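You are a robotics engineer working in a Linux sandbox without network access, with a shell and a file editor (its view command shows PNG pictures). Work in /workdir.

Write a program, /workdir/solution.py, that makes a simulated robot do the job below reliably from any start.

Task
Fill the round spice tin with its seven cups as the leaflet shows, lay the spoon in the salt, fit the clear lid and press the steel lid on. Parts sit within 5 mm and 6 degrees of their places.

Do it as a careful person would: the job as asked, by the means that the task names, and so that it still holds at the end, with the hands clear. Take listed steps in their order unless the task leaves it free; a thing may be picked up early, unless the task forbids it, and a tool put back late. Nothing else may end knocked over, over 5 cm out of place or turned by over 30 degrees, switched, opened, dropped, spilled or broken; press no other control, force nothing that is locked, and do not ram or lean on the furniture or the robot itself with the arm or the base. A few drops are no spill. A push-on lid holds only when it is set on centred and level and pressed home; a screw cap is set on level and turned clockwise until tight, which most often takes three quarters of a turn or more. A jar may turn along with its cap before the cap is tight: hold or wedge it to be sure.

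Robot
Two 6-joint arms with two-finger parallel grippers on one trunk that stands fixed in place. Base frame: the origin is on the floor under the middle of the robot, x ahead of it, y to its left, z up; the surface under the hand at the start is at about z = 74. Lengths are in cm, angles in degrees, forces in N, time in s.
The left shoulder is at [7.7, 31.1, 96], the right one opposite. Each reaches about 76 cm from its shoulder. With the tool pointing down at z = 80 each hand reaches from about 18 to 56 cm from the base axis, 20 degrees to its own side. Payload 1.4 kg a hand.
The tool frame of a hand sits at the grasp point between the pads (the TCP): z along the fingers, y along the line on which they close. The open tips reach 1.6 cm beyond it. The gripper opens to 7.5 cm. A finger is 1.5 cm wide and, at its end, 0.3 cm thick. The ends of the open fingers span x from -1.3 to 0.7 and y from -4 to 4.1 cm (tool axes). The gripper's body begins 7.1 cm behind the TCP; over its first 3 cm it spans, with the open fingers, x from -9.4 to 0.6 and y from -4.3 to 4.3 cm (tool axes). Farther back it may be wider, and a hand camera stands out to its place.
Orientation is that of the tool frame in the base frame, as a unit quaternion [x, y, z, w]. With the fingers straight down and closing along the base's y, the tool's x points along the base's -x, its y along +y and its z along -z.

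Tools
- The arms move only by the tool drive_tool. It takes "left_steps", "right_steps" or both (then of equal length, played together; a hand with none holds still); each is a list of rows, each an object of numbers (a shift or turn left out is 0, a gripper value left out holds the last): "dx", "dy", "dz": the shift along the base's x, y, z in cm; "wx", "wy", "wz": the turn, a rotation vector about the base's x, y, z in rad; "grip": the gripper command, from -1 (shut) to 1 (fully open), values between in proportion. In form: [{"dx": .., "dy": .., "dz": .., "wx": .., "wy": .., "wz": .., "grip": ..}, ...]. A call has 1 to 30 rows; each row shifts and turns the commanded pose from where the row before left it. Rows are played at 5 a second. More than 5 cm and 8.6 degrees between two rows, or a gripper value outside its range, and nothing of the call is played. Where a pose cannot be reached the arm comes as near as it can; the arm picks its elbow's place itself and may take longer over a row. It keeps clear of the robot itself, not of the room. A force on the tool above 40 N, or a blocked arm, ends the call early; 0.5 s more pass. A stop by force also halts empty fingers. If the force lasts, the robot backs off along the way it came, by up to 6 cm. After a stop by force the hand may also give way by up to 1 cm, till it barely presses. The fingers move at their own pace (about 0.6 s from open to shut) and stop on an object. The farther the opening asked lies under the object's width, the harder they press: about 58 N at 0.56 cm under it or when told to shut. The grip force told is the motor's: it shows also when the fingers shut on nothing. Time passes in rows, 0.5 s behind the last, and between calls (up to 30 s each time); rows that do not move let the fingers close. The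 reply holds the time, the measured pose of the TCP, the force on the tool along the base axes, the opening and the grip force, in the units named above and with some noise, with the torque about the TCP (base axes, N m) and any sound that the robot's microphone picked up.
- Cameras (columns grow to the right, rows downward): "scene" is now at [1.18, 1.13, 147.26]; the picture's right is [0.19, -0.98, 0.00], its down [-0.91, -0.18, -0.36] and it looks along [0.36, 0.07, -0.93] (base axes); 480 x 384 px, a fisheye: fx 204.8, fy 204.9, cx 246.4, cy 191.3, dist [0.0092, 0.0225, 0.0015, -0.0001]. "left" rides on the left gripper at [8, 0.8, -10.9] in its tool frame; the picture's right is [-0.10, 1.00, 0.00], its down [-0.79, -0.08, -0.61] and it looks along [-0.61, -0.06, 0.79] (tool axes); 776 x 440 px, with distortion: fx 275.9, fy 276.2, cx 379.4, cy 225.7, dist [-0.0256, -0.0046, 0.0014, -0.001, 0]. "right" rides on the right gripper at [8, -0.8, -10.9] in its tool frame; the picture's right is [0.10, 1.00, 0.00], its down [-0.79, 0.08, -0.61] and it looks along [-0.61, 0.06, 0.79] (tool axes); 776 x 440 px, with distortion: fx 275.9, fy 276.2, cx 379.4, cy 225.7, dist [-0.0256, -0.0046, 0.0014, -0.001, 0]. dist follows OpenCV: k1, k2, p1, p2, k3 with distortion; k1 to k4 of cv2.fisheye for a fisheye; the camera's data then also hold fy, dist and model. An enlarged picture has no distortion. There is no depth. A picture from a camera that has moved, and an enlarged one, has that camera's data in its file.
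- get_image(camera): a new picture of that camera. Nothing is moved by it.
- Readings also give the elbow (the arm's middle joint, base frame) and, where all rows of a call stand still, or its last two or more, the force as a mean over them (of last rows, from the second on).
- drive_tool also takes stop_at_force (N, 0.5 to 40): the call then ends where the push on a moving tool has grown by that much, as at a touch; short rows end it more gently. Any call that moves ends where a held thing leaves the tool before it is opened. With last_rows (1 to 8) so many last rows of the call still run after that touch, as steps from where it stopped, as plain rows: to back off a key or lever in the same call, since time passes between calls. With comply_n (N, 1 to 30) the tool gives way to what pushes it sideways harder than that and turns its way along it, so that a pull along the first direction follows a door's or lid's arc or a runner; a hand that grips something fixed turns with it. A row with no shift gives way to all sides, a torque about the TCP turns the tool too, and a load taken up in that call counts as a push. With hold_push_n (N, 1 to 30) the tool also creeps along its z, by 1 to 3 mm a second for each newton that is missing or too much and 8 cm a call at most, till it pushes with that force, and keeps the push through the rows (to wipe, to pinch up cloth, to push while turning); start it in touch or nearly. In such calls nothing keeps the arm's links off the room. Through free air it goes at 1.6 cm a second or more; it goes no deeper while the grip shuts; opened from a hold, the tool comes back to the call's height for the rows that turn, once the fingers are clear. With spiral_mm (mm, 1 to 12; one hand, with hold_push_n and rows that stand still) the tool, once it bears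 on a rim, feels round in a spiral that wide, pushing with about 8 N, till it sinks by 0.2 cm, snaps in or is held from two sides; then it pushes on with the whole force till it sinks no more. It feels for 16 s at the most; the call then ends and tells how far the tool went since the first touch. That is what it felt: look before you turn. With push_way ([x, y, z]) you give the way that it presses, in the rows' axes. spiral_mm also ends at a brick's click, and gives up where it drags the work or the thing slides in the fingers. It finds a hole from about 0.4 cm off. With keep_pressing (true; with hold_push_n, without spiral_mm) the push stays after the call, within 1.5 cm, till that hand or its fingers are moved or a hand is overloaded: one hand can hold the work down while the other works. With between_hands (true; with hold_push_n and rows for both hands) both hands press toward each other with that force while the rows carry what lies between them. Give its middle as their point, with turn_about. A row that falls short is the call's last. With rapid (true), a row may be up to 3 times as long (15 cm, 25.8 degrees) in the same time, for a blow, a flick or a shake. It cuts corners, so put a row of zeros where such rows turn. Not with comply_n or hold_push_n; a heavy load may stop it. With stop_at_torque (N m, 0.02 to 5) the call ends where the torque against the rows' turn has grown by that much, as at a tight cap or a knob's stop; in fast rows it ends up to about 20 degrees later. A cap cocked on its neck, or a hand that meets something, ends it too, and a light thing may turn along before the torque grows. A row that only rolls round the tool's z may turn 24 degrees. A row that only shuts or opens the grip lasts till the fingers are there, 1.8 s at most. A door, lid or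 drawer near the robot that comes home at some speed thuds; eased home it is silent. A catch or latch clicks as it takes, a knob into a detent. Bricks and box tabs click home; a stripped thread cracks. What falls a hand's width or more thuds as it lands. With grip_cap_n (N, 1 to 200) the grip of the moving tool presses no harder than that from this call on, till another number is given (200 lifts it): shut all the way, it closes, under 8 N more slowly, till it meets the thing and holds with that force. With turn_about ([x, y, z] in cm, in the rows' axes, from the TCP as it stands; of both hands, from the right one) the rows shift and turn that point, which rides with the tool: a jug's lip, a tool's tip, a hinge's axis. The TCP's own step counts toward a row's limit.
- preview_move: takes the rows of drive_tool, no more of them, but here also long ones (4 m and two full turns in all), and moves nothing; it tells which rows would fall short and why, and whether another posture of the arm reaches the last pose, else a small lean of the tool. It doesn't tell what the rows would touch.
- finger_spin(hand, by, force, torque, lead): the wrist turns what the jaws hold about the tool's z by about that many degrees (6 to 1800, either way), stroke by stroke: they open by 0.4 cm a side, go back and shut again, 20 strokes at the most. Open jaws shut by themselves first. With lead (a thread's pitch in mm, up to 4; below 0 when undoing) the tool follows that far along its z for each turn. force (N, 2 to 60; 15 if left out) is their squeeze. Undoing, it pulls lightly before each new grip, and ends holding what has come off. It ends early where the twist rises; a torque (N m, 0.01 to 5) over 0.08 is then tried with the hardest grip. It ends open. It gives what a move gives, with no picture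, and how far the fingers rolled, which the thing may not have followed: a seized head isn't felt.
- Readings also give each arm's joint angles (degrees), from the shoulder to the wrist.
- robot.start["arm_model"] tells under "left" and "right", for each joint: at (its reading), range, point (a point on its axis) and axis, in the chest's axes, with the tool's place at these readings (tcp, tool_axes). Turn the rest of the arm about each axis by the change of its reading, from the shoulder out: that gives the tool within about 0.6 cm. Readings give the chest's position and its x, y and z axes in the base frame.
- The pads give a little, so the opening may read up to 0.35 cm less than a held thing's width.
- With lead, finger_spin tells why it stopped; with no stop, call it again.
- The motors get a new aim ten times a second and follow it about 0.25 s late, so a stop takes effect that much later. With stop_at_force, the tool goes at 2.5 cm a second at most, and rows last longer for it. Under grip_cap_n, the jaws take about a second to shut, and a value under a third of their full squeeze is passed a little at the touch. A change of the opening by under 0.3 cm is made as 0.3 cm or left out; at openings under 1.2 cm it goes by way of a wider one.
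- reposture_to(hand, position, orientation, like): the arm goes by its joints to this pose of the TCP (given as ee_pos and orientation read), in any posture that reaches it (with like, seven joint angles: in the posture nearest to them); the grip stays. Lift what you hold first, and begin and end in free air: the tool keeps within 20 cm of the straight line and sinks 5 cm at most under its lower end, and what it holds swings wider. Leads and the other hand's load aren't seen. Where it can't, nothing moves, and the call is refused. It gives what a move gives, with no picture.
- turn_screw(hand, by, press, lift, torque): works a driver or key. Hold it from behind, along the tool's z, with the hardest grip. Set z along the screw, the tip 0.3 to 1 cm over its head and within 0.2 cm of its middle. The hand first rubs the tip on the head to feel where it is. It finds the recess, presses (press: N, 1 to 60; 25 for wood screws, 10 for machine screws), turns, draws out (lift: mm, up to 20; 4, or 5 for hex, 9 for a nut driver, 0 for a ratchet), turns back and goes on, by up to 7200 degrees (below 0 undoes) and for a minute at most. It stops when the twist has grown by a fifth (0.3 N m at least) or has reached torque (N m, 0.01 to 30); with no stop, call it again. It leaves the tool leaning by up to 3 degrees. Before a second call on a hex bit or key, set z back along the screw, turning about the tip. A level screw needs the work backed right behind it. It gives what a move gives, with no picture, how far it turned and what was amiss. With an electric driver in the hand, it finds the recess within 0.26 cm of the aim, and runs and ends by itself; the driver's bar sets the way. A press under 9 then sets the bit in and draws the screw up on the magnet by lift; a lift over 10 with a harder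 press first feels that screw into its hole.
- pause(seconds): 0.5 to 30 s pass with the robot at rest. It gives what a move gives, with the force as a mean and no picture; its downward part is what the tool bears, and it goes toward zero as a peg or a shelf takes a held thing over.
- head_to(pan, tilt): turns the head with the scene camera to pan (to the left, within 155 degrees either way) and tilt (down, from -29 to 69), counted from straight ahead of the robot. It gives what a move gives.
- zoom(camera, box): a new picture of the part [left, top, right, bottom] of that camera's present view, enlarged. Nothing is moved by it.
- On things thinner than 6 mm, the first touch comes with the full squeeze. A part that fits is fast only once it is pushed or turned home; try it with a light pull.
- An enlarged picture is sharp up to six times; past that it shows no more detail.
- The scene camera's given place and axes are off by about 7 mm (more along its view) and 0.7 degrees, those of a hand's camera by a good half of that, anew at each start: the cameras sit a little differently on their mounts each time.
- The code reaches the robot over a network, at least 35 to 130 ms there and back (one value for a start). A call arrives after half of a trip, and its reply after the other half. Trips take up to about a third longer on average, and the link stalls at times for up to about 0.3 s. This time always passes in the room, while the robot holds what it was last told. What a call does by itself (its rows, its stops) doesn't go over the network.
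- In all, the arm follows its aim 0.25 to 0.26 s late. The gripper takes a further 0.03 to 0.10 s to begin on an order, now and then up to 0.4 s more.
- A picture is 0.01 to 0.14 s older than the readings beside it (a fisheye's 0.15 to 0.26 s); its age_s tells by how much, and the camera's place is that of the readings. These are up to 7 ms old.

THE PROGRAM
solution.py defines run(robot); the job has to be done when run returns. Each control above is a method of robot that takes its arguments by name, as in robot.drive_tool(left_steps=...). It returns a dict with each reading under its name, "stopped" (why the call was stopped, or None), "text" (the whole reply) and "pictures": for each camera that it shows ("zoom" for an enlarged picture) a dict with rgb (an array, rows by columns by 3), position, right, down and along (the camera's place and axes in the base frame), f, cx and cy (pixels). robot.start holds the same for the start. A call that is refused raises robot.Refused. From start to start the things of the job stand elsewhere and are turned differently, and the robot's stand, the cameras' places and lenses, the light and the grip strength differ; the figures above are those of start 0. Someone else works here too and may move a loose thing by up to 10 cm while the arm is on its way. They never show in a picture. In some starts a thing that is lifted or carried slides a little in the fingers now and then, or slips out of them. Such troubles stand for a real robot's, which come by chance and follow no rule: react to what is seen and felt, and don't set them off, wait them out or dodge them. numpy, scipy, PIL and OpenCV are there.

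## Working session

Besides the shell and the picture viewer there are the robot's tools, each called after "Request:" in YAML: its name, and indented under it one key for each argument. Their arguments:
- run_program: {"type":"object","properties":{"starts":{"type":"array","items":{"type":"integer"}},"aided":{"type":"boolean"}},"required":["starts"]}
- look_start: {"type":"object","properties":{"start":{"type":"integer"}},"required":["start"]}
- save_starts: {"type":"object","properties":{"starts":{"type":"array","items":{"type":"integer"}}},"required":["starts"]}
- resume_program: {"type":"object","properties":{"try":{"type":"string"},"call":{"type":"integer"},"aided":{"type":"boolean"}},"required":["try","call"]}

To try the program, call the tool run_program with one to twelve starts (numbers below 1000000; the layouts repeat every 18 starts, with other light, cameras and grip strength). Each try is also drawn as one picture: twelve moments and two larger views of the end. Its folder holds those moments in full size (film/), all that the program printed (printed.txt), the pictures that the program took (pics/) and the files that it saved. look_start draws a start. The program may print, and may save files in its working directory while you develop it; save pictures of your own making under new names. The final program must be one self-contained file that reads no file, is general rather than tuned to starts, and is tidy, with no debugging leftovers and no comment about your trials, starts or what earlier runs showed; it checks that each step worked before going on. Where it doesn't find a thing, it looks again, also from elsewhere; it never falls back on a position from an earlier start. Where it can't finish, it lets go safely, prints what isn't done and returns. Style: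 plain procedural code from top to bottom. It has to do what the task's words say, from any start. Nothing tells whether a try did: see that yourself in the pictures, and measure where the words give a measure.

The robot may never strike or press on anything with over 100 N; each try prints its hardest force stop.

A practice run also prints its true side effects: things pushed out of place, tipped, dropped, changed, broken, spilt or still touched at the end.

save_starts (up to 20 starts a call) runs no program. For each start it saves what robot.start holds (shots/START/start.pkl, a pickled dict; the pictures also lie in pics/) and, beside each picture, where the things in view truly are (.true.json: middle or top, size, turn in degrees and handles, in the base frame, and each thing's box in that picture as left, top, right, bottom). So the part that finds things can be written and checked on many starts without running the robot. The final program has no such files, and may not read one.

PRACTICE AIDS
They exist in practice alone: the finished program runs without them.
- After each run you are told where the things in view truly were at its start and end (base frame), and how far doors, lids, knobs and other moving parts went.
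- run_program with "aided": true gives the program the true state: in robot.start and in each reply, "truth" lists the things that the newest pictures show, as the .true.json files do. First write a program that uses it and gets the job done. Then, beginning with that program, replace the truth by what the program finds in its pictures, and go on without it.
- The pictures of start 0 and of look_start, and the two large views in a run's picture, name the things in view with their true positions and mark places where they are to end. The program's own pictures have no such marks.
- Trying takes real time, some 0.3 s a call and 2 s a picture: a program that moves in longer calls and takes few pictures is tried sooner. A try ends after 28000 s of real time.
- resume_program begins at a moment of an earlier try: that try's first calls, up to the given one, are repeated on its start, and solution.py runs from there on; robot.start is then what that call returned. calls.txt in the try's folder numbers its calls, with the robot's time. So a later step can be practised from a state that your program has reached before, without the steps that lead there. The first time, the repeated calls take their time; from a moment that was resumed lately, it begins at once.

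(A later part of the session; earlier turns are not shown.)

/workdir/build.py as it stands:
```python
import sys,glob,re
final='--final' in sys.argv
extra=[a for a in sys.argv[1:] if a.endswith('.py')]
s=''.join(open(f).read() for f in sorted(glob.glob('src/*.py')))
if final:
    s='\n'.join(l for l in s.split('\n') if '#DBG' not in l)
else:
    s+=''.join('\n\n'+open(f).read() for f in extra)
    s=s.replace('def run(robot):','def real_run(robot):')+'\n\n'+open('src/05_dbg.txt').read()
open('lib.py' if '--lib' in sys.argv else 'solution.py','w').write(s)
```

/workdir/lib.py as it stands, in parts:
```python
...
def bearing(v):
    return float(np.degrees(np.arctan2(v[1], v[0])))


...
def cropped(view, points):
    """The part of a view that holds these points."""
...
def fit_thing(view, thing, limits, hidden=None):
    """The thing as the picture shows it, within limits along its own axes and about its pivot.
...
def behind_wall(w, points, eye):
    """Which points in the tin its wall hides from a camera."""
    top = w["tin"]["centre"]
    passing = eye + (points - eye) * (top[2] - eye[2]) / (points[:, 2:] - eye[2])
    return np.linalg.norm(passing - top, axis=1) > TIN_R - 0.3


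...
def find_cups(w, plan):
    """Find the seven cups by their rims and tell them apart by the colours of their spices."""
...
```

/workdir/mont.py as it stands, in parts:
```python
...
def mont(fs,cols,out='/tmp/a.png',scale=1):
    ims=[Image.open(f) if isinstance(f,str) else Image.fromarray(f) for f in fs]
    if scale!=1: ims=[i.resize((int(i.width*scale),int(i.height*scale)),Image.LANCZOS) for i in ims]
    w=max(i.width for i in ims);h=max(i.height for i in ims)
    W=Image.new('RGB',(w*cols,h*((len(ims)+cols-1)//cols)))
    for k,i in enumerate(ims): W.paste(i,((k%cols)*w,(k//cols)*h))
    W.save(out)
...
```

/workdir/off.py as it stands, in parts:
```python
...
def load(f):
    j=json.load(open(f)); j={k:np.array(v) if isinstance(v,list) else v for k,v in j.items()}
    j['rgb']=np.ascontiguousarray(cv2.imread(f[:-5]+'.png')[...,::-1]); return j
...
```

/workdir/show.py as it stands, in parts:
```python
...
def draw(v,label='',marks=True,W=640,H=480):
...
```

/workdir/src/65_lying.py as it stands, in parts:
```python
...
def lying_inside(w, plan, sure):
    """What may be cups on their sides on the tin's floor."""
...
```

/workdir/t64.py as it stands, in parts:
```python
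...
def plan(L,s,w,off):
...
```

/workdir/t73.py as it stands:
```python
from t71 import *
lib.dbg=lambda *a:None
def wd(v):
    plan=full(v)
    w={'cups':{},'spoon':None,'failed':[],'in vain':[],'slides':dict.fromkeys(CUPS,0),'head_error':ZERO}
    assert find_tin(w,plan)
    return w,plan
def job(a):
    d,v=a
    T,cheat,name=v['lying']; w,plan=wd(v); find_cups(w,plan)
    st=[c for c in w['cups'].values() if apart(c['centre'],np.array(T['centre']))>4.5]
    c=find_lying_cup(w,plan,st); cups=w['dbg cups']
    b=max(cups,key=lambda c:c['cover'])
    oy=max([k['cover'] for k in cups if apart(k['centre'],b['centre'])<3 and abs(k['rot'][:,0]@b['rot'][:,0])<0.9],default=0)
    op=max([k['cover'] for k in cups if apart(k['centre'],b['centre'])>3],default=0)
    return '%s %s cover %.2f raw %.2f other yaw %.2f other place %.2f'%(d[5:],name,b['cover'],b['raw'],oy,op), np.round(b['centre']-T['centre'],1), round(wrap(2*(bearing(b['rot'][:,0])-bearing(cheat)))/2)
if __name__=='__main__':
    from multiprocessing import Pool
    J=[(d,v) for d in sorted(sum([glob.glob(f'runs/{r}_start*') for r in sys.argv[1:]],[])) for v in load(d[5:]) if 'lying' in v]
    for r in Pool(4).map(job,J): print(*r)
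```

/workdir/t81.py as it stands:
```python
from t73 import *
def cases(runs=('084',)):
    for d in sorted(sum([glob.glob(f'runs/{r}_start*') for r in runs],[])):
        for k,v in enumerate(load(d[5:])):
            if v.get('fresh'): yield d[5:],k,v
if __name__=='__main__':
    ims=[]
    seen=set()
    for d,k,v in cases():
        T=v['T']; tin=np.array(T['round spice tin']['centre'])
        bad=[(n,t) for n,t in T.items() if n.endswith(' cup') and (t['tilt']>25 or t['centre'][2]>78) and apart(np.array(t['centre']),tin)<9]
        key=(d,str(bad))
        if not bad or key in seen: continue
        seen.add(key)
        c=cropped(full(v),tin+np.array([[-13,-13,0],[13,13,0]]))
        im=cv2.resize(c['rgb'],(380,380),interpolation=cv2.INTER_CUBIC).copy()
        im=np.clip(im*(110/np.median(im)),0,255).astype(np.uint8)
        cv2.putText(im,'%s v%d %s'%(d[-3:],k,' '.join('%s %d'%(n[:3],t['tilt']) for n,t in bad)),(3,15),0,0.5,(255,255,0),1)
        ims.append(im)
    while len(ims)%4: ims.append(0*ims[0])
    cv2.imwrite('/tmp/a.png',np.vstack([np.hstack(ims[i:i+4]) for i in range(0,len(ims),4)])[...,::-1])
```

Request:
run_program:
  starts: [90001,90002,90003,90006,90007,90008,90010,90011]
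  aided: true

```text
start 90001: the program ran to its end; ended at 627 s after 476 calls; force stops 0; side effects: none; picture: runs/085_start90001/film.png
truly, at the start (base frame, cm): round spice tin middle [49.1, -12.8, 77.4], turned -84.0 degrees; salt cup middle [34.3, 18.3, 76.5], turned -48.0 degrees; turmeric cup middle [47.7, 31.9, 76.5], turned 2.0 degrees; chilli cup middle [66.3, 16.6, 76.4], turned -93.0 degrees; fennel cup middle [59.0, 7.5, 76.8], turned -90.0 degrees; mustard cup middle [57.6, 28.3, 76.8], turned -31.0 degrees; coriander cup middle [50.7, 19.7, 76.8], turned 88.0 degrees; cumin cup middle [59.0, 16.5, 76.8], turned -90.0 degrees; little spice spoon middle [40.2, 5.7, 75.2], turned -105.0 degrees; clear inner lid middle [47.0, -58.9, 75.5], turned -140.0 degrees; spice tin lid middle [53.7, -33.9, 76.1], turned -179.0 degrees; grey drying mat middle [52.9, -44.2, 74.2], turned -92.0 degrees
truly, at the end (base frame, cm): round spice tin middle [49.1, -12.8, 77.4], turned -84.0 degrees; salt cup middle [48.9, -11.5, 76.3], turned 137.0 degrees; turmeric cup middle [47.7, 31.9, 76.5], turned 2.0 degrees; chilli cup middle [66.3, 16.6, 76.4], turned -93.0 degrees; fennel cup middle [59.0, 7.5, 76.8], turned -90.0 degrees; mustard cup middle [57.6, 28.3, 76.8], turned -31.0 degrees; coriander cup middle [50.7, 19.7, 76.8], turned 88.0 degrees; cumin cup middle [59.0, 16.5, 76.8], turned -90.0 degrees; little spice spoon middle [40.2, 5.7, 75.2], turned -105.0 degrees; clear inner lid middle [47.0, -58.9, 75.5], turned -140.0 degrees; spice tin lid middle [53.7, -33.9, 76.1], turned -179.0 degrees; grey drying mat middle [52.9, -44.2, 74.2], turned -92.0 degrees
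False 1

start 90002: the program ran to its end; ended at 977 s after 656 calls; force stops 0; side effects: none; picture: runs/085_start90002/film.png
truly, at the start (base frame, cm): round spice tin middle [53.5, -2.0, 77.4], turned -90.0 degrees; salt cup middle [50.0, 17.5, 76.8], turned -90.0 degrees; turmeric cup middle [41.0, 26.5, 76.8], turned -90.0 degrees; chilli cup middle [59.0, 35.5, 76.8], turned -90.0 degrees; fennel cup middle [59.0, 17.5, 76.8], turned -90.0 degrees; mustard cup middle [52.9, 43.2, 76.0], turned -12.0 degrees; coriander cup middle [41.3, 40.3, 76.8], turned -9.0 degrees; cumin cup middle [63.4, 27.3, 76.8], turned -18.0 degrees; little spice spoon middle [39.7, 12.3, 75.0], turned 157.0 degrees; clear inner lid middle [39.7, -49.3, 75.5], turned 8.0 degrees; spice tin lid middle [54.7, -24.9, 76.1], turned 91.0 degrees; square beech board middle [50.0, 26.5, 74.4], turned -90.0 degrees; grey drying mat middle [50.0, -33.4, 74.2], turned -89.0 degrees
truly, at the end (base frame, cm): round spice tin middle [54.8, -3.2, 77.4], turned -93.0 degrees; salt cup middle [54.9, -3.4, 76.3], turned 18.0 degrees; turmeric cup middle [41.0, 26.5, 76.8], turned -90.0 degrees; chilli cup middle [49.5, -6.4, 76.9], turned -69.0 degrees; fennel cup middle [51.7, 1.7, 76.3], turned -129.0 degrees; mustard cup middle [52.9, 43.2, 76.0], turned -12.0 degrees; coriander cup middle [41.3, 40.3, 76.8], turned -9.0 degrees; cumin cup middle [63.4, 27.3, 76.8], turned -18.0 degrees; little spice spoon middle [39.9, 12.3, 74.8], turned 140.0 degrees; clear inner lid middle [39.7, -49.3, 75.5], turned 8.0 degrees; spice tin lid middle [54.7, -24.9, 76.1], turned 91.0 degrees
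False 3

start 90003: the program ran to its end; ended at 1278 s after 943 calls; force stops 1, the hardest at 45 N; side effects: none; picture: runs/085_start90003/film.png
truly, at the start (base frame, cm): round spice tin middle [43.5, -2.0, 77.4], turned -90.0 degrees; salt cup middle [40.0, 17.5, 76.8], turned -90.0 degrees; turmeric cup middle [29.5, 27.7, 76.8], turned 2.0 degrees; chilli cup middle [58.4, 36.9, 76.0], turned -141.0 degrees; fennel cup middle [49.0, 17.5, 76.8], turned -90.0 degrees; mustard cup middle [37.0, 41.7, 76.5], turned 172.0 degrees; coriander cup middle [27.7, 42.9, 76.4], turned -69.0 degrees; cumin cup middle [58.4, 24.2, 76.0], turned 138.0 degrees; little spice spoon middle [34.4, 17.5, 75.2], turned -90.0 degrees; clear inner lid middle [37.0, -46.0, 75.5], turned 67.0 degrees; spice tin lid middle [42.9, -24.3, 76.1], turned 86.0 degrees; square beech board middle [40.0, 26.5, 74.4], turned -90.0 degrees; grey drying mat middle [37.6, -32.5, 74.2], turned -94.0 degrees
truly, at the end (base frame, cm): round spice tin middle [35.8, -3.9, 77.4], turned -74.0 degrees; salt cup middle [41.5, -2.3, 76.3], turned -84.0 degrees; turmeric cup middle [36.6, -4.4, 77.0], turned 11.0 degrees; chilli cup middle [37.3, 1.8, 76.3], turned -33.0 degrees; fennel cup middle [31.6, 0.1, 76.3], turned -119.0 degrees; mustard cup middle [37.0, 41.7, 76.5], turned 172.0 degrees; coriander cup middle [27.7, 42.9, 76.4], turned -69.0 degrees; cumin cup middle [58.4, 24.2, 76.0], turned 138.0 degrees; little spice spoon middle [34.4, 17.5, 75.2], turned -90.0 degrees; clear inner lid middle [37.0, -46.0, 75.5], turned 67.0 degrees; spice tin lid middle [42.9, -24.3, 76.1], turned 86.0 degrees; grey drying mat middle [37.6, -32.5, 74.2], turned -94.0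 degrees; square beech board middle [40.0, 26.5, 74.4], turned -90.0 degrees
A move was cut short: stopped in row 2 (right hand): the force on the tool passed its limit at 45 N (the readings are from after the stop); the commanded pose is now the measured one
False 3

start 90006: the program ran to its end; ended at 421 s after 282 calls; force stops 0; side effects: none; picture: runs/085_start90006/film.png
truly, at the start (base frame, cm): round spice tin middle [51.7, -24.2, 77.4], turned -88.0 degrees; salt cup middle [50.0, -2.5, 76.8], turned -90.0 degrees; turmeric cup middle [41.0, 6.5, 76.8], turned -90.0 degrees; chilli cup middle [68.3, 16.8, 76.0], turned -66.0 degrees; fennel cup middle [59.0, -2.5, 76.8], turned -90.0 degrees; mustard cup middle [58.5, 4.7, 76.8], turned -100.0 degrees; coriander cup middle [51.9, 12.9, 76.8], turned -103.0 degrees; cumin cup middle [68.9, 7.4, 76.0], turned 161.0 degrees; little spice spoon middle [44.4, -8.1, 74.7], turned -1.0 degrees; clear inner lid middle [50.5, -69.1, 75.5], turned 147.0 degrees; spice tin lid middle [56.0, -46.8, 76.1], turned 178.0 degrees
truly, at the end (base frame, cm): round spice tin middle [51.7, -24.2, 77.4], turned -88.0 degrees; salt cup middle [51.7, -24.1, 76.3], turned -115.0 degrees; turmeric cup middle [41.0, 6.5, 76.8], turned -90.0 degrees; chilli cup middle [68.3, 16.8, 76.0], turned -66.0 degrees; fennel cup middle [56.9, -22.5, 77.4], turned -55.0 degrees; mustard cup middle [58.5, 4.7, 76.8], turned -100.0 degrees; coriander cup middle [51.9, 12.9, 76.8], turned -102.0 degrees; cumin cup middle [68.9, 7.4, 76.0], turned 161.0 degrees; little spice spoon middle [44.4, -8.1, 74.7], turned -1.0 degrees; clear inner lid middle [50.5, -69.1, 75.5], turned 147.0 degrees; spice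 tin lid middle [56.0, -46.8, 76.1], turned 178.0 degrees
False 1

start 90007: the program ran to its end; ended at 270 s after 190 calls; force stops 0; side effects: none; picture: runs/085_start90007/film.png
truly, at the start (base frame, cm): round spice tin middle [50.5, -23.7, 77.4], turned -90.0 degrees; salt cup middle [49.9, -0.5, 76.8], turned -90.0 degrees; turmeric cup middle [38.6, 10.7, 76.8], turned -172.0 degrees; chilli cup middle [70.3, 12.7, 76.0], turned -151.0 degrees; fennel cup middle [63.2, 1.5, 76.8], turned -180.0 degrees; mustard cup middle [38.2, 21.1, 76.8], turned -169.0 degrees; coriander cup middle [50.4, 13.0, 76.8], turned -56.0 degrees; cumin cup middle [58.9, 8.4, 76.8], turned -90.0 degrees; little spice spoon middle [43.1, -4.7, 75.2], turned -128.0 degrees; clear inner lid middle [42.0, -71.8, 75.5], turned 174.0 degrees; spice tin lid middle [53.1, -49.2, 76.1], turned 21.0 degrees; grey drying mat middle [52.5, -56.7, 74.2], turned -92.0 degrees
truly, at the end (base frame, cm): round spice tin middle [50.5, -23.7, 77.4], turned -90.0 degrees; salt cup middle [50.5, -23.6, 76.3], turned -120.0 degrees; turmeric cup middle [38.6, 10.7, 76.8], turned -172.0 degrees; chilli cup middle [70.3, 12.7, 76.0], turned -151.0 degrees; fennel cup middle [45.9, -20.0, 77.0], turned 53.0 degrees; mustard cup middle [38.2, 21.1, 76.8], turned -169.0 degrees; coriander cup middle [50.4, 13.0, 76.8], turned -56.0 degrees; cumin cup middle [58.9, 8.4, 76.8], turned -90.0 degrees; little spice spoon middle [43.1, -4.7, 75.2], turned -128.0 degrees; clear inner lid middle [42.0, -71.8, 75.5], turned 174.0 degrees; spice tin lid middle [53.1, -49.2, 76.1], turned 21.0 degrees; grey drying mat middle [52.5, -56.7, 74.2], turned -92.0 degrees
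False 1

start 90008: the program ran to its end; ended at 874 s after 487 calls; force stops 0; side effects: none; picture: runs/085_start90008/film.png
truly, at the start (base frame, cm): round spice tin middle [42.0, -10.3, 77.4], turned -91.0 degrees; salt cup middle [40.0, 12.5, 76.8], turned -90.0 degrees; turmeric cup middle [28.5, 21.2, 76.8], turned 93.0 degrees; chilli cup middle [58.6, 21.7, 76.0], turned -122.0 degrees; fennel cup middle [49.0, 12.5, 76.8], turned -90.0 degrees; mustard cup middle [37.6, 22.9, 76.8], turned 61.0 degrees; coriander cup middle [46.5, 30.6, 76.8], turned -142.0 degrees; cumin cup middle [49.0, 21.5, 76.8], turned -90.0 degrees; little spice spoon middle [30.2, 11.2, 75.2], turned -76.0 degrees; clear inner lid middle [30.6, -53.3, 75.5], turned 88.0 degrees; spice tin lid middle [45.9, -32.3, 76.1], turned 92.0 degrees; grey drying mat middle [41.4, -40.9, 74.2], turned -88.0 degrees; square beech board middle [40.0, 21.5, 74.4], turned -90.0 degrees
truly, at the end (base frame, cm): round spice tin middle [42.1, -10.3, 77.4], turned -92.0 degrees; salt cup middle [30.5, -7.9, 77.0], turned -125.0 degrees; turmeric cup middle [28.5, 21.2, 76.8], turned 93.0 degrees; chilli cup middle [58.6, 21.7, 76.0], turned -122.0 degrees; fennel cup middle [49.0, 12.5, 76.8], turned -90.0 degrees; mustard cup middle [37.6, 22.9, 76.8], turned 61.0 degrees; coriander cup middle [46.5, 30.6, 76.8], turned -142.0 degrees; cumin cup middle [49.0, 21.5, 76.8], turned -90.0 degrees; little spice spoon middle [30.2, 11.2, 75.2], turned -76.0 degrees; clear inner lid middle [30.6, -53.3, 75.5], turned 88.0 degrees; spice tin lid middle [45.9, -32.3, 76.1], turned 92.0 degrees; grey drying mat middle [41.4, -40.9, 74.2], turned -88.0 degrees
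False 2

start 90010: the program ran to its end; ended at 658 s after 479 calls; force stops 0; side effects: none; picture: runs/085_start90010/film.png
truly, at the start (base frame, cm): round spice tin middle [35.4, -14.4, 77.4], turned -83.0 degrees; salt cup middle [32.6, 1.7, 76.6], turned -6.0 degrees; turmeric cup middle [23.1, 15.4, 76.8], turned 154.0 degrees; chilli cup middle [44.0, 25.5, 76.8], turned -90.0 degrees; fennel cup middle [44.0, 7.5, 76.8], turned -90.0 degrees; mustard cup middle [25.4, 29.8, 76.8], turned -132.0 degrees; coriander cup middle [34.1, 23.0, 76.8], turned 94.0 degrees; cumin cup middle [44.0, 16.5, 76.8], turned -90.0 degrees; little spice spoon middle [20.1, 3.9, 75.0], turned 152.0 degrees; clear inner lid middle [28.7, -58.4, 75.5], turned 85.0 degrees; spice tin lid middle [41.6, -40.2, 76.1], turned 82.0 degrees; square beech board middle [35.0, 16.5, 74.4], turned -90.0 degrees; spice tin leaflet middle [69.3, -15.4, 87.3], turned -96.0 degrees; grey drying mat middle [35.7, -47.9, 74.2], turned -98.0 degrees
truly, at the end (base frame, cm): round spice tin middle [35.5, -14.4, 77.4], turned -83.0 degrees; salt cup middle [35.4, -14.4, 76.3], turned -103.0 degrees; turmeric cup middle [23.1, 15.4, 76.8], turned 154.0 degrees; chilli cup middle [44.0, 25.5, 76.8], turned -90.0 degrees; fennel cup middle [44.2, 5.7, 76.8], turned -166.0 degrees; mustard cup middle [25.4, 29.8, 76.8], turned -132.0 degrees; coriander cup middle [34.1, 23.0, 76.8], turned 94.0 degrees; cumin cup middle [44.0, 16.5, 76.8], turned -90.0 degrees; little spice spoon middle [20.0, 3.9, 75.0], turned 152.0 degrees; clear inner lid middle [28.7, -58.4, 75.5], turned 85.0 degrees; spice tin lid middle [41.6, -40.2, 76.1], turned 82.0 degrees; grey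 drying mat middle [35.7, -47.9, 74.2], turned -98.0 degrees
Traceback (most recent call last):
  File "solution.py", line 2057, in run
    real_run(robot)
    ~~~~~~~~^^^^^^^
  File "solution.py", line 2017, in real_run
    print(fill_tin(w), H["drops"])
          ~~~~~~~~^^^
  File "solution.py", line 1481, in fill_tin
    move_cup(w, name)
    ~~~~~~~~^^^^^^^^^
  File "solution.py", line 2024, in move_cup
    raise SystemExit
SystemExit

start 90011: the program ran to its end; ended at 701 s after 547 calls; force stops 0; side effects: none; picture: runs/085_start90011/film.png
truly, at the start (base frame, cm): round spice tin middle [42.2, -7.8, 77.4], turned -90.0 degrees; salt cup middle [45.1, 13.9, 76.8], turned 178.0 degrees; turmeric cup middle [30.4, 37.1, 76.5], turned 118.0 degrees; chilli cup middle [55.4, 28.9, 76.5], turned 22.0 degrees; fennel cup middle [59.2, 17.0, 76.0], turned -157.0 degrees; mustard cup middle [44.2, 38.4, 76.0], turned 91.0 degrees; coriander cup middle [31.3, 20.5, 76.8], turned -26.0 degrees; cumin cup middle [49.0, 21.5, 76.8], turned -90.0 degrees; little spice spoon middle [32.8, 11.5, 75.2], turned -128.0 degrees; clear inner lid middle [41.3, -52.6, 75.5], turned 168.0 degrees; spice tin lid middle [46.3, -30.5, 76.1], turned 93.0 degrees; square beech board middle [40.0, 21.5, 74.4], turned -90.0 degrees; grey drying mat middle [42.0, -39.3, 74.2], turned -87.0 degrees
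truly, at the end (base frame, cm): round spice tin middle [42.2, -7.8, 77.4], turned -90.0 degrees; salt cup middle [42.1, -7.6, 76.3], turned 150.0 degrees; turmeric cup middle [30.4, 37.1, 76.5], turned 118.0 degrees; chilli cup middle [44.8, -2.8, 76.3], turned 52.0 degrees; fennel cup middle [39.3, -2.9, 76.3], turned 113.0 degrees; mustard cup middle [44.2, 38.4, 76.0], turned 91.0 degrees; coriander cup middle [31.3, 20.5, 76.8], turned -26.0 degrees; cumin cup middle [49.0, 21.5, 76.8], turned -90.0 degrees; little spice spoon middle [32.8, 11.5, 75.2], turned -128.0 degrees; clear inner lid middle [41.3, -52.6, 75.5], turned 168.0 degrees; spice tin lid middle [46.3, -30.5, 76.1], turned 93.0 degrees; grey drying mat middle [42.0, -39.3, 74.2], turned -87.0 degrees
Traceback (most recent call last):
  File "solution.py", line 2057, in run
    real_run(robot)
    ~~~~~~~~^^^^^^^
  File "solution.py", line 2017, in real_run
    print(fill_tin(w), H["drops"])
          ~~~~~~~~^^^
  File "solution.py", line 1481, in fill_tin
    move_cup(w, name)
    ~~~~~~~~^^^^^^^^^
  File "solution.py", line 2024, in move_cup
    raise SystemExit
SystemExit
```

```bash
cd /workdir && for f in runs/085*/log.txt; do echo $f; grep -E "DROPPED|TRUE|STOPPED|fallen\?|study|Error|HELD UP|NOT SEEN|FALLB" $f | grep -vE "TRUE.* tilt (9|1[0-9]|20) from tin [1-9][0-9]" | cut -c1-150 | awk '!s[$3 $4 $5 $6 $7]++'; done
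```

```text
runs/085_start90001/log.txt
  66.0 v7   DROPPED salt cup [ 45.68 -11.12  88.33]
  78.4 v8   TRUE fresh salt cup [48.3, -11.8, 76.3] tilt 180 from tin 1.3 True
 108.2 v12  HELD UP 0.83
 125.6 v13  TRUE  salt cup [48.3, -11.8, 76.3] tilt 180 from tin 1.3 True
 161.3 v18  HELD UP 0.84
 178.6 v19  TRUE  salt cup [48.4, -11.8, 76.3] tilt 180 from tin 1.2 True
 207.6 v23  HELD UP 0.85
 226.3 v24  TRUE  salt cup [48.5, -11.7, 76.3] tilt 180 from tin 1.3 True
 310.0 v34  HELD UP 0.82
 327.4 v35  TRUE  salt cup [48.6, -11.7, 76.3] tilt 180 from tin 1.2 True
 356.7 v38  HELD UP 0.89
 374.2 v39  TRUE  salt cup [48.6, -11.6, 76.3] tilt 180 from tin 1.3 True
 408.4 v43  HELD UP 0.81
 472.7 v48  TRUE  salt cup [48.7, -11.6, 76.3] tilt 180 from tin 1.3 True
 524.7 v53  TRUE  salt cup [48.8, -11.6, 76.3] tilt 180 from tin 1.2 True
 559.7 v57  HELD UP 0.87
 577.0 v58  TRUE  salt cup [48.9, -11.5, 76.3] tilt 180 from tin 1.3 True
runs/085_start90002/log.txt
  67.0 v7   DROPPED salt cup [51.96  2.01 88.4 ]
  79.9 v8   fallen? 6 0.8364297 [51.82  9.56 76.7 ] 154.02 False 0.00
  79.9 v8   TRUE fresh salt cup [51.4, 9.7, 76.7] tilt 87 from tin 12.0 True
 103.3 v9   study left 0.60 0.87 0.41
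 151.6 v18  HELD UP 0.99
 174.0 v19  fallen? 6 0.8519621 [52.86  9.73 76.7 ] 144.11 False 0.00
 174.0 v19  TRUE  salt cup [52.5, 9.9, 76.7] tilt 86 from tin 12.0 True
 199.5 v20  study left 0.60 0.86 0.44
 227.7 v24  NOT SEEN 0.27 [0.4  0.77 0.24] 14.77
 238.9 v28  HELD UP 1.82
 260.2 v29  TRUE  salt cup [54.0, 10.4, 76.8] tilt 81 from tin 13.5 True
 272.6 v31  NOT SEEN 0.32 [-1.11  1.96  1.63] 11.82
 283.6 v32  fallen? 6 0.767025 [54.47 10.38 76.7 ] -21.17 False 0.00
 307.4 v33  study left 0.59 0.73 0.44
 479.8 v60  DROPPED fennel cup [51.61  0.32 88.56]
 492.9 v61  TRUE fresh fennel cup [51.1, 1.0, 76.3] tilt 0 from tin 5.6 True
 742.7 v89  DROPPED chilli cup [51.6  -6.36 87.84]
 755.0 v90  fallen? 6 0.71 [49.58 -6.76 77.04] 31.86 False 0.00
 755.0 v90  TRUE fresh chilli cup [49.5, -6.4, 76.9] tilt 88 from tin 6.2 True
 775.0 v92  study above right -0.12
 786.0 v93  fallen? 6 0.61 [50.54 -3.09 76.99] 92.93 False 0.00
 786.0 v93  TRUE  chilli cup [49.5, -6.4, 76.9] tilt 88 from tin 6.2 True
 805.5 v95  study above right -0.91
 816.4 v96  fallen? 6 0.70 [49.62 -6.75 77.02] 32.05 False 0.00
 836.0 v98  study above right -0.11
 846.9 v99  fallen? 6 0.60 [50.51 -3.09 76.99] 92.82 False 0.00
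 867.0 v101 study above left -0.87
 878.5 v102 fallen? 6 0.69 [49.62 -6.77 77.01] 32.15 False 0.00
 898.3 v104 study above right -0.09
 909.2 v105 fallen? 6 0.63 [50.46 -3.08 77.04] 92.68 False 0.00
 928.7 v107 study above right -0.86
 939.4 v108 fallen? 6
runs/085_start90003/log.txt
 222.7 v44  DROPPED chilli cup [40.26 -1.6  88.67]
 236.2 v45  fallen? 5 0.68 [43.43 -0.32 81.91] -0.00 True 1.08
 236.2 v45  TRUE fresh chilli cup [42.4, -1.1, 80.3] tilt 0 from tin 1.4 True
 260.9 v47  study above left 0.60 0.97 [43.27 -0.29 82.31] [0. 0. 1.] -0.00
 355.9 v58  DROPPED chilli cup [36.54 -3.35 87.62]
 369.7 v59  TRUE fresh chilli cup [31.3, -3.4, 76.0] tilt 0 from tin 12.3 True
 487.3 v79  DROPPED turmeric cup [39.9  -0.05 87.67]
 500.6 v80  fallen? 5 0.84 [38.59 -2.03 76.97] 83.37 False 0.00
 500.6 v80  TRUE fresh turmeric cup [38.2, -2.8, 77.0] tilt 87 from tin 5.4 True
 518.7 v82  study above right -0.81 0.56 [38.93 -1.96 76.95] [0.01 0.05 1.  ] 81.38
 556.1 v87  fallen? 5 0.79 [38.2  -2.44 76.95] 83.96 False 0.00
 556.1 v87  TRUE  turmeric cup [37.4, -3.4, 77.0] tilt 87 from tin 5.3 True
 574.7 v89  study above right -0.86 0.52 [38.16 -2.53 76.96] [0.   0.05 1.  ] 84.12
 613.3 v95  HELD UP 2.68
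 633.6 v96  fallen? 4 0.69 [33.19 -5.9  77.06] 105.55 False 0.00
 633.6 v96  TRUE  turmeric cup [32.3, -6.6, 77.0] tilt 87 from tin 5.1 True
 657.7 v98  study above left -0.87 0.66 [33.32 -6.05 76.71] [-0.    0.01  1.  ] 105.19
 713.3 v103 fallen? 4 0.75 [32.67 -5.71 76.98] 97.25 False 0.00
 713.3 v103 TRUE  turmeric cup [32.2, -6.9, 77.0] tilt 87 from tin 4.9 True
 734.6 v105 study above right -0.86 0.69 [33.01 -6.04 77.01] [-0.01  0.06  1.  ] 106.22
 751.9 v108 HELD UP 1.53
 771.2 v109 fallen? 4 0.70 [33.47 -5.96 77.03] 106.56 False 0.00
 771.2 v109 TRUE  turmeric cup [33.0, -6.7, 76.9] tilt 89 from tin 4.0 True
 792.7 v111 study above right -0.68 0.65 [33.84 -5.85 76.85] [-0.    0.02  1.  ] 107.28
 812.5 v114 HELD UP 2.00
 831.5 v115 fallen? 5 0.63 [35.2  -5.26 76.98] 99.95 False 0.00
 831.5 v115 TRUE  turmeric cup [34.2, -6.2, 77.0] tilt 87 from tin 2.7 True
 850.8 v117 study above left -0.75 0.64 [35.04 -5.34 77.14] [-0.01  0.03  1.  ] 106.48
 904.6 v122 HELD UP 2.88
 923.9 v123 fallen? 4 0.64 [34.74 -4.23 77.02] 101.00 False 0.00
 923.9 v123 TRUE  turmeric cup [33.8, -5.3, 77.0] tilt 87 from tin 2.8 True
 946.0 v125 study above right -0.79 0.72 [34.67 -4.37 76.73] [-0.01  0.06  1.  ] 102.62
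 967.2 v129 HELD UP 2.32
 985.0 v130 fallen? 5 0.64 [35.39 -4.09 77.08] 103.72 False 0.00
 985.0 v130 TRUE  turmeric cup [34.7, -5.2, 76.9] tilt 89 from tin 2.0 True
1002.4 v132 study above right -0.74 0.74 [35.55 -4.21 76.74] [-0.    0.02  1.  ] 102.44
1046.4 v138 fallen? 5
1046.4 v139 fallen? 5 0.65 [36.41 -3.64 76.99] 107.08 False 0.00
1046.4 v139 TRUE  turmeric cup [35.5, -4.8, 76.9] tilt 89 from tin 0.9 True
1076.5 v141 study above right -0.63 0.69 [36.22 -3.63 76.73] [-0.    0.01  1.  ] 106.15
1112.8 v148 STOPPED stopped in row 2 (right hand): the force on the tool passed its limit at 45 N (the readings are from after the stop); the commande
1131.7 v151 fallen? 5 0.62 [40.41 -1.69 81.95] -0.06 True 4.26
1131.7 v151 TRUE  turmeric cup [36.6, -4.4, 77.0] tilt 86 from tin 0.9 True
1176.6 v153 study above left 0.60 0.74 [41.96 -1.26 78.89] [0.03 0.01 1.  ] -0.02
1188.6 v156 fallen? 5 0.67 [40.46 -1.69 81.9 ] -0.03 True 4.01
1232.8 v158 study above left 0.60 0.69 [41.94 -1.16 78.89] [0.02 0.01 1.  ] 0.00
1244.7 v161 fallen? 5 0.67 [40.41 -1.66 81.95] 0.11 True 6.08
runs/085_start90006/log.txt
 136.2 v22  DROPPED fennel cup [ 52.76 -27.54  88.41]
 146.6 v23  fallen? 6 0.60 [ 51.49 -19.32  77.01] 67.41 False 0.00
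 146.6 v23  TRUE fresh fennel cup [56.9, -22.5, 77.4] tilt 61 from tin 5.5 True
 163.9 v25  study above right -0.41
 172.2 v26  fallen? 6 0.60 [ 48.28 -22.26  76.96] 66.63 False 0.00
 172.2 v26  TRUE  fennel cup [56.9, -22.5, 77.4] tilt 61 from tin 5.5 True
 196.0 v28  study above left -0.89
 209.8 v29  fallen? 6 0.61 [ 52.62 -19.74  77.02] 67.43 False 0.00
 228.1 v31  study above right 0.02
 236.4 v32  fallen? 6 0.66 [ 51.42 -19.31  76.99] 67.30 False 0.00
 254.6 v34  study above right -0.45
 262.8 v35  fallen? 6
 262.8 v37  fallen? 6 0.68 [ 48.13 -22.27  76.99] 66.67 False 0.00
 309.8 v39  study above right -0.87
 319.3 v42  fallen? 6 0.68 [ 48.24 -22.16  76.98] 66.73 False 0.00
 371.1 v44  study above right -0.88
runs/085_start90007/log.txt
 210.2 v29  DROPPED fennel cup [ 49.58 -23.29  87.78]
 220.4 v30  fallen? 6
 220.4 v32  TRUE fresh fennel cup [45.9, -20.0, 77.0] tilt 87 from tin 5.9 False
runs/085_start90008/log.txt
  38.9 v4   NOT SEEN 0.08 [-0.36  0.67 -0.15] 10.41
  59.1 v8   DROPPED salt cup [40.25 -8.07 88.37]
  72.5 v9   fallen? 6
  72.5 v9   TRUE fresh salt cup [43.5, -11.8, 77.0] tilt 87 from tin 2.1 True
  95.5 v11  NOT SEEN 0.44 [ 1.26 -2.81  0.6 ] 9.77
 109.6 v12  TRUE  salt cup [43.5, -11.8, 77.0] tilt 87 from tin 2.1 True
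 133.2 v14  NOT SEEN 0.43 [ 1.68 -2.99  0.31] 10.71
 165.9 v17  NOT SEEN 0.45 [ 1.17 -2.97  0.42] 9.85
 204.1 v19  NOT SEEN 0.46 [ 1.16 -2.87  0.66] 9.81
 277.7 v23  NOT SEEN 0.46 [ 1.2  -2.81  0.56] 9.66
 292.1 v26  fallen? 6 0.60 [ 42.69 -11.49  77.03] 85.11 False 0.00
 356.6 v28  study above right 0.60 0.59 [ 43.43 -11.78  76.87] [0.   0.01 1.  ] 87.55
 438.3 v35  TRUE  salt cup [27.2, -13.9, 76.7] tilt 87 from tin 15.2 True
 452.9 v37  NOT SEEN 0.30 [ 0.48 -1.38 -0.58] 17.43
 464.0 v38  fallen? 6 0.81446415 [ 26.8  -13.89  76.7 ] 43.01 False 0.00
 491.6 v39  study left 0.60 0.83 0.42
 612.2 v54  DROPPED salt cup [37.03 -9.96 87.78]
 624.7 v55  TRUE fresh salt cup [30.5, -7.9, 77.0] tilt 43 from tin 11.8 True
 637.8 v57  NOT SEEN 0.26 [ 0.98 -0.8  -0.3 ] 17.32
 649.8 v58  fallen? 6 0.6086656 [29.92 -7.43 76.7 ] 64.70 False 0.00
 649.8 v58  TRUE  salt cup [30.5, -7.9, 77.0] tilt 43 from tin 11.8 True
 676.1 v59  study left 0.60 0.45 0.41
 688.6 v60  fallen? 6 0.61091495 [29.55 -7.81 76.7 ] 27.71 False 0.00
 715.3 v61  study left 0.60 0.51 0.50
 754.8 v63  NOT SEEN 0.31 [ 2.81 -3.58 -1.5 ] 14.18
 797.9 v65  NOT SEEN 0.36 [ 0.36  0.04 -0.15] 17.50
 841.9 v68  NOT SEEN 0.36 [ 0.2  -0.07 -0.16] 15.00
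 841.9 v69  NOT SEEN 0.51 [ 0.43 -0.24 -0.83] 17.32
runs/085_start90010/log.txt
 145.1 v22  DROPPED fennel cup [ 37.05 -18.18  88.01]
 156.8 v23  fallen? 6 0.67 [ 37.92 -21.27  76.97] 112.54 False 0.00
 156.8 v23  TRUE fresh fennel cup [38.1, -19.9, 77.0] tilt 87 from tin 6.1 True
 177.3 v25  study above right 0.60 0.63 [ 38.5  -20.91  76.75] [-0.02  0.04  1.  ] 120.96
 244.6 v33  fallen? 6 0.79951745 [35.66  5.86 77.5 ] 129.13 False 0.00
 244.6 v33  TRUE  fennel cup [35.7, 7.0, 77.4] tilt 89 from tin 21.4 True
 266.6 v34  study left 0.60 0.83 0.53
 364.5 v48  DROPPED fennel cup [ 34.69 -14.31  88.33]
 376.5 v49  fallen? 6 0.87 [ 35.71 -15.17  81.92] -0.32 True 9.46
 376.5 v49  TRUE fresh fennel cup [35.8, -13.5, 80.3] tilt 11 from tin 0.9 True
 398.9 v51  study above right 0.60 0.95 [ 35.54 -15.09  82.27] [-0.07 -0.18  0.98] -0.25
 421.7 v55  DROPPED fennel cup [ 36.73 -10.36  87.42]
 433.5 v56  fallen? 6 0.78 [ 36.28 -14.18  81.9 ] -0.01 True 1.79
 433.5 v56  TRUE fresh fennel cup [36.2, -12.9, 80.3] tilt 0 from tin 1.7 True
 455.5 v58  study above right 0.60 0.88 [ 35.99 -14.07  82.29] [-0.    0.01  1.  ] -0.00
 483.1 v64  DROPPED fennel cup [37.19 -7.04 87.37]
 495.0 v65  fallen? 6 0.71 [ 38.47 -10.98  77.02] 67.38 False 0.00
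 495.0 v65  TRUE fresh fennel cup [38.6, -9.8, 77.0] tilt 87 from tin 5.5 True
 516.1 v67  study above left 0.39 0.70 [ 38.55 -11.08  76.72] [-0.02 -0.05  1.  ] 68.30
 578.4 v75  fallen? 6 0.6930755 [40.33  5.89 77.5 ] 138.63 False 0.00
 578.4 v75  TRUE  fennel cup [40.6, 7.1, 77.5] tilt 87 from tin 22.1 True
 599.1 v76  study left 0.60 0.85 0.50
runs/085_start90011/log.txt
 208.5 v29  DROPPED fennel cup [41.09 -5.96 88.18]
 222.3 v30  TRUE fresh fennel cup [36.8, -5.6, 76.3] tilt 0 from tin 5.8 True
 346.1 v47  DROPPED fennel cup [42.47 -7.29 88.01]
 358.9 v48  fallen? 6 0.79 [43.17 -9.46 81.87] 4.67 True 35.33
 358.9 v48  TRUE fresh fennel cup [42.3, -8.3, 80.0] tilt 35 from tin 0.5 True
 380.9 v50  study above right 0.60 0.99 [43.37 -9.55 81.68] [ 0.27 -0.52  0.81] 4.38
 409.4 v55  DROPPED fennel cup [36.37 -8.38 88.36]
 543.0 v79  DROPPED chilli cup [43.06 -6.87 88.42]
 556.8 v80  TRUE fresh chilli cup [45.2, -3.1, 76.3] tilt 0 from tin 5.6 True
```

```bash
cd /workdir && python3 build.py --lib && cat > t84.py <<'EOF'
from t81 import *
ims=[]
for d,k in (('085_start90007',29),('085_start90006',22),('085_start90008',8),('085_start90002',89)):
    v=load(d)[k]; w,plan=wd(v); find_cups(w,plan); sure=[c for c in w['cups'].values() if c['sure']]
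    T=v['T']; tin=np.array(T['round spice tin']['centre']); t=T[v['now']]
    F=sorted(lying_inside(w,plan,sure),key=lambda f:-f['cover'])
    print(d,np.round(np.array(t['centre'])-tin,1),t['tilt'],[(round(f['cover'],2),np.round(f['centre']-w['tin']['centre'],1)[:2].tolist(),round(bearing(f['rot'][:,0]))) for f in F[:5]])
    plan['marks']=[]
    for f in F[:1]: fit_thing(plan,f,(.1,.1,.1,0,0,1),lambda p:behind_wall(w,p,plan['eye']))
    c=cropped(plan,tin+np.array([[-13,-13,0],[13,13,0]]))
    ims.append(draw(c,d[-3:],True,500,500))
V=load('085_start90002'); ims+=[draw(V[91],'study',True,500,500),draw(V[17],'heldup',True,500,500)]
mont(ims,3)
EOF
OMP_NUM_THREADS=1 python3 t84.py; grep -A32 " 103.3 v9" runs/085_start90002/log.txt | grep -v creep | cut -c1-170; sed -n '/^ 13[0-9]\.[0-9] v1[3-8]/,/^ 174/p' runs/085_start90002/log.txt | tail -22 | cut -c1-150
```

```text
085_start90007 [-4.6  3.7 -0.4] 87 [(0.47, [2.0, -0.7], 154), (0.46, [-1.0, 0.6], 50), (0.45, [1.8, -1.0], 148), (0.45, [-1.5, 1.0], 129), (0.45, [-3.4, -2.4], 62)]
085_start90006 [5.2 1.7 0. ] 61 [(0.62, [0.5, 4.8], 67), (0.61, [-1.2, 5.5], 67), (0.58, [-4.3, 2.5], 67), (0.57, [1.4, 5.4], 35), (0.54, [-4.3, 2.5], 67)]
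085_start90008 [ 1.5 -1.5 -0.4] 87 [(0.55, [1.3, -1.4], 85), (0.53, [1.3, -1.4], 85), (0.52, [1.4, -1.4], 85), (0.51, [0.7, -1.7], -7), (0.48, [0.7, -1.7], 173)]
085_start90002 [-5.3 -3.2 -0.5] 88 [(0.71, [-5.7, -3.3], 32), (0.64, [-5.7, -2.7], 125), (0.64, [-5.3, -3.3], 38), (0.6, [-5.5, -2.9], 128), (0.59, [-5.7, -2.7], 129)]
 103.3 v9   study left 0.60 0.87 0.41
 103.3 v9      fix [ 0.1   0.24 -0.27] [-0.62 -1.26  2.29] cover 0.87
 103.3 v10  END VIEW 0.00 0.99
 103.3 v10  ==== salt cup right pitch -30 yaw 0 w 5.3 [0.35 0.   0.8 ] room -0.47 [51.82  9.56 76.7 ] 154 -> [37.24 -0.5  76.95] 40 STOP
 114.9 v10  gap 7.50 7.49 0.10 [0.3, -1.3, -1.0]
 125.7 v11  fingers right [-0.16  0.13 -0.05] [0.38]
 125.7 v12     fix [ 0.05 -1.16  0.92] [-1.26 -2.58  1.05] cover 0.78
 127.8 v12  gap 7.36 7.50 0.00 [0.7, 0.3, 0.4]
 127.8 v12     reach 0.02 18.62
 128.8 v12  go 1 [ 0.06 -0.03  0.17] 0.10
 132.5 v13     fix [-0.36 -0.15 -0.29] [0.27 0.56 4.82] cover 0.60
 132.5 v13     reach 0.02 23.39
 132.5 v13  stage 3.50 0.47 est [51.48  9.46 79.47]
 132.5 v13     truth [52.66  9.64 78.7 ] 87 -117.00 tin [53.5, -2.1, 77.4]
 134.8 v13  go 2 [0.08 0.04 0.15] 0.11
 134.8 v14     fix [-0.25 -0.07 -0.03] [-0.81 -1.67  0.61] cover 0.61
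 134.8 v14     reach 0.02 20.98
 134.8 v14  stage 3.50 0.40 est [51.44  9.59 80.04]
 134.8 v14     truth [52.86  9.84 78.7 ] 85 -108.00 tin [53.5, -2.1, 77.4]
 137.1 v14  go 2 [0.07 0.05 0.19] 0.12
 139.3 v15     fix [-0.02 -0.   -0.09] [-0.53 -1.08  2.19] cover 0.67
 139.3 v15     reach 0.02 16.99
 139.3 v15  stage 1.60 0.25 est [51.77  9.83 78.17]
 139.3 v15     truth [53.06  9.64 78.7 ] 86 -119.00 tin [53.5, -2.1, 77.4]
 141.6 v15  go 2 [ 0.06 -0.03  0.12] 0.08
 141.6 v16     fix [-0.04  0.02 -0.01] [-0.28 -0.57  0.01] cover 0.67
 141.6 v16     reach 0.02 16.83
 141.6 v16  stage 1.60 0.20 est [51.76  9.74 78.18]
 141.6 v16     truth [53.06  9.64 78.7 ] 86 -119.00 tin [53.5, -2.1, 77.4]
 142.8 v17     truth [53.06  9.64 78.7 ] 86 -119.00 tin [53.5, -2.1, 77.4]
 146.1 v17  go 3 [-0.04  0.02 -0.17] 0.08
 146.1 v18     fix [ 0.16 -0.07  0.1 ] [0.21 0.43 0.29] cover 0.65
 146.1 v18     reach 0.02 16.98
 146.1 v18  stage 1.60 0.28 est [52.07  9.6  78.57]
 146.1 v18     truth [53.06  9.64 78.7 ] 86 -120.00 tin [53.5, -2.1, 77.4]
 148.4 v18  go 2 [ 0.05 -0.02 -0.  ] 0.05
 149.4 v18    creep [-0.14  0.   -0.08] [-2.5 -2.3  1. ]
 150.4 v18    creep [-0.12 -0.26 -0.54] [ 5.3  6.  -0.7]
 151.6 v18    creep [-0.21 -0.06 -0.96] [-3.3 -2.7  5.2]
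 151.6 v18  HELD UP 0.99
 151.6 v18     truth [53.06  9.64 78.7 ] 86 -120.00 tin [53.5, -2.1, 77.4]
 153.0 v18    creep [-0.05  0.01  0.33] [ 7.9 12.2 -1.6]
 154.4 v18    creep [0.15 0.09 0.71] [ 8.1 10.8 -3.4]
 155.6 v18    creep [0.27 0.3  0.69] [ 0.5  0.4 -0.5]
 156.8 v18    creep [-0.01  0.13 -0.12] [ 0.6  0.5 -1.3]
 158.1 v18    creep [ 0.06 -0.02 -0.05] [ 0.1  0.6 -0.3]
 159.3 v18    creep [-0.1   0.03 -0.18] [ 1.2  1.5 -1.2]
 160.5 v18    creep [-0.05 -0.13 -0.25] [-0.9  0.2 -0.9]
 161.7 v18    creep [-0.03 -0.04 -0.14] [ 6.   8.  -0.6]
 161.7 v18     truth [53.06  9.64 78.7 ] 86 -120.00 tin [53.5, -2.1, 77.4]
 174.0 v18  gap 7.50 7.50 0.10 [1.0, -2.1, 0.6]
```

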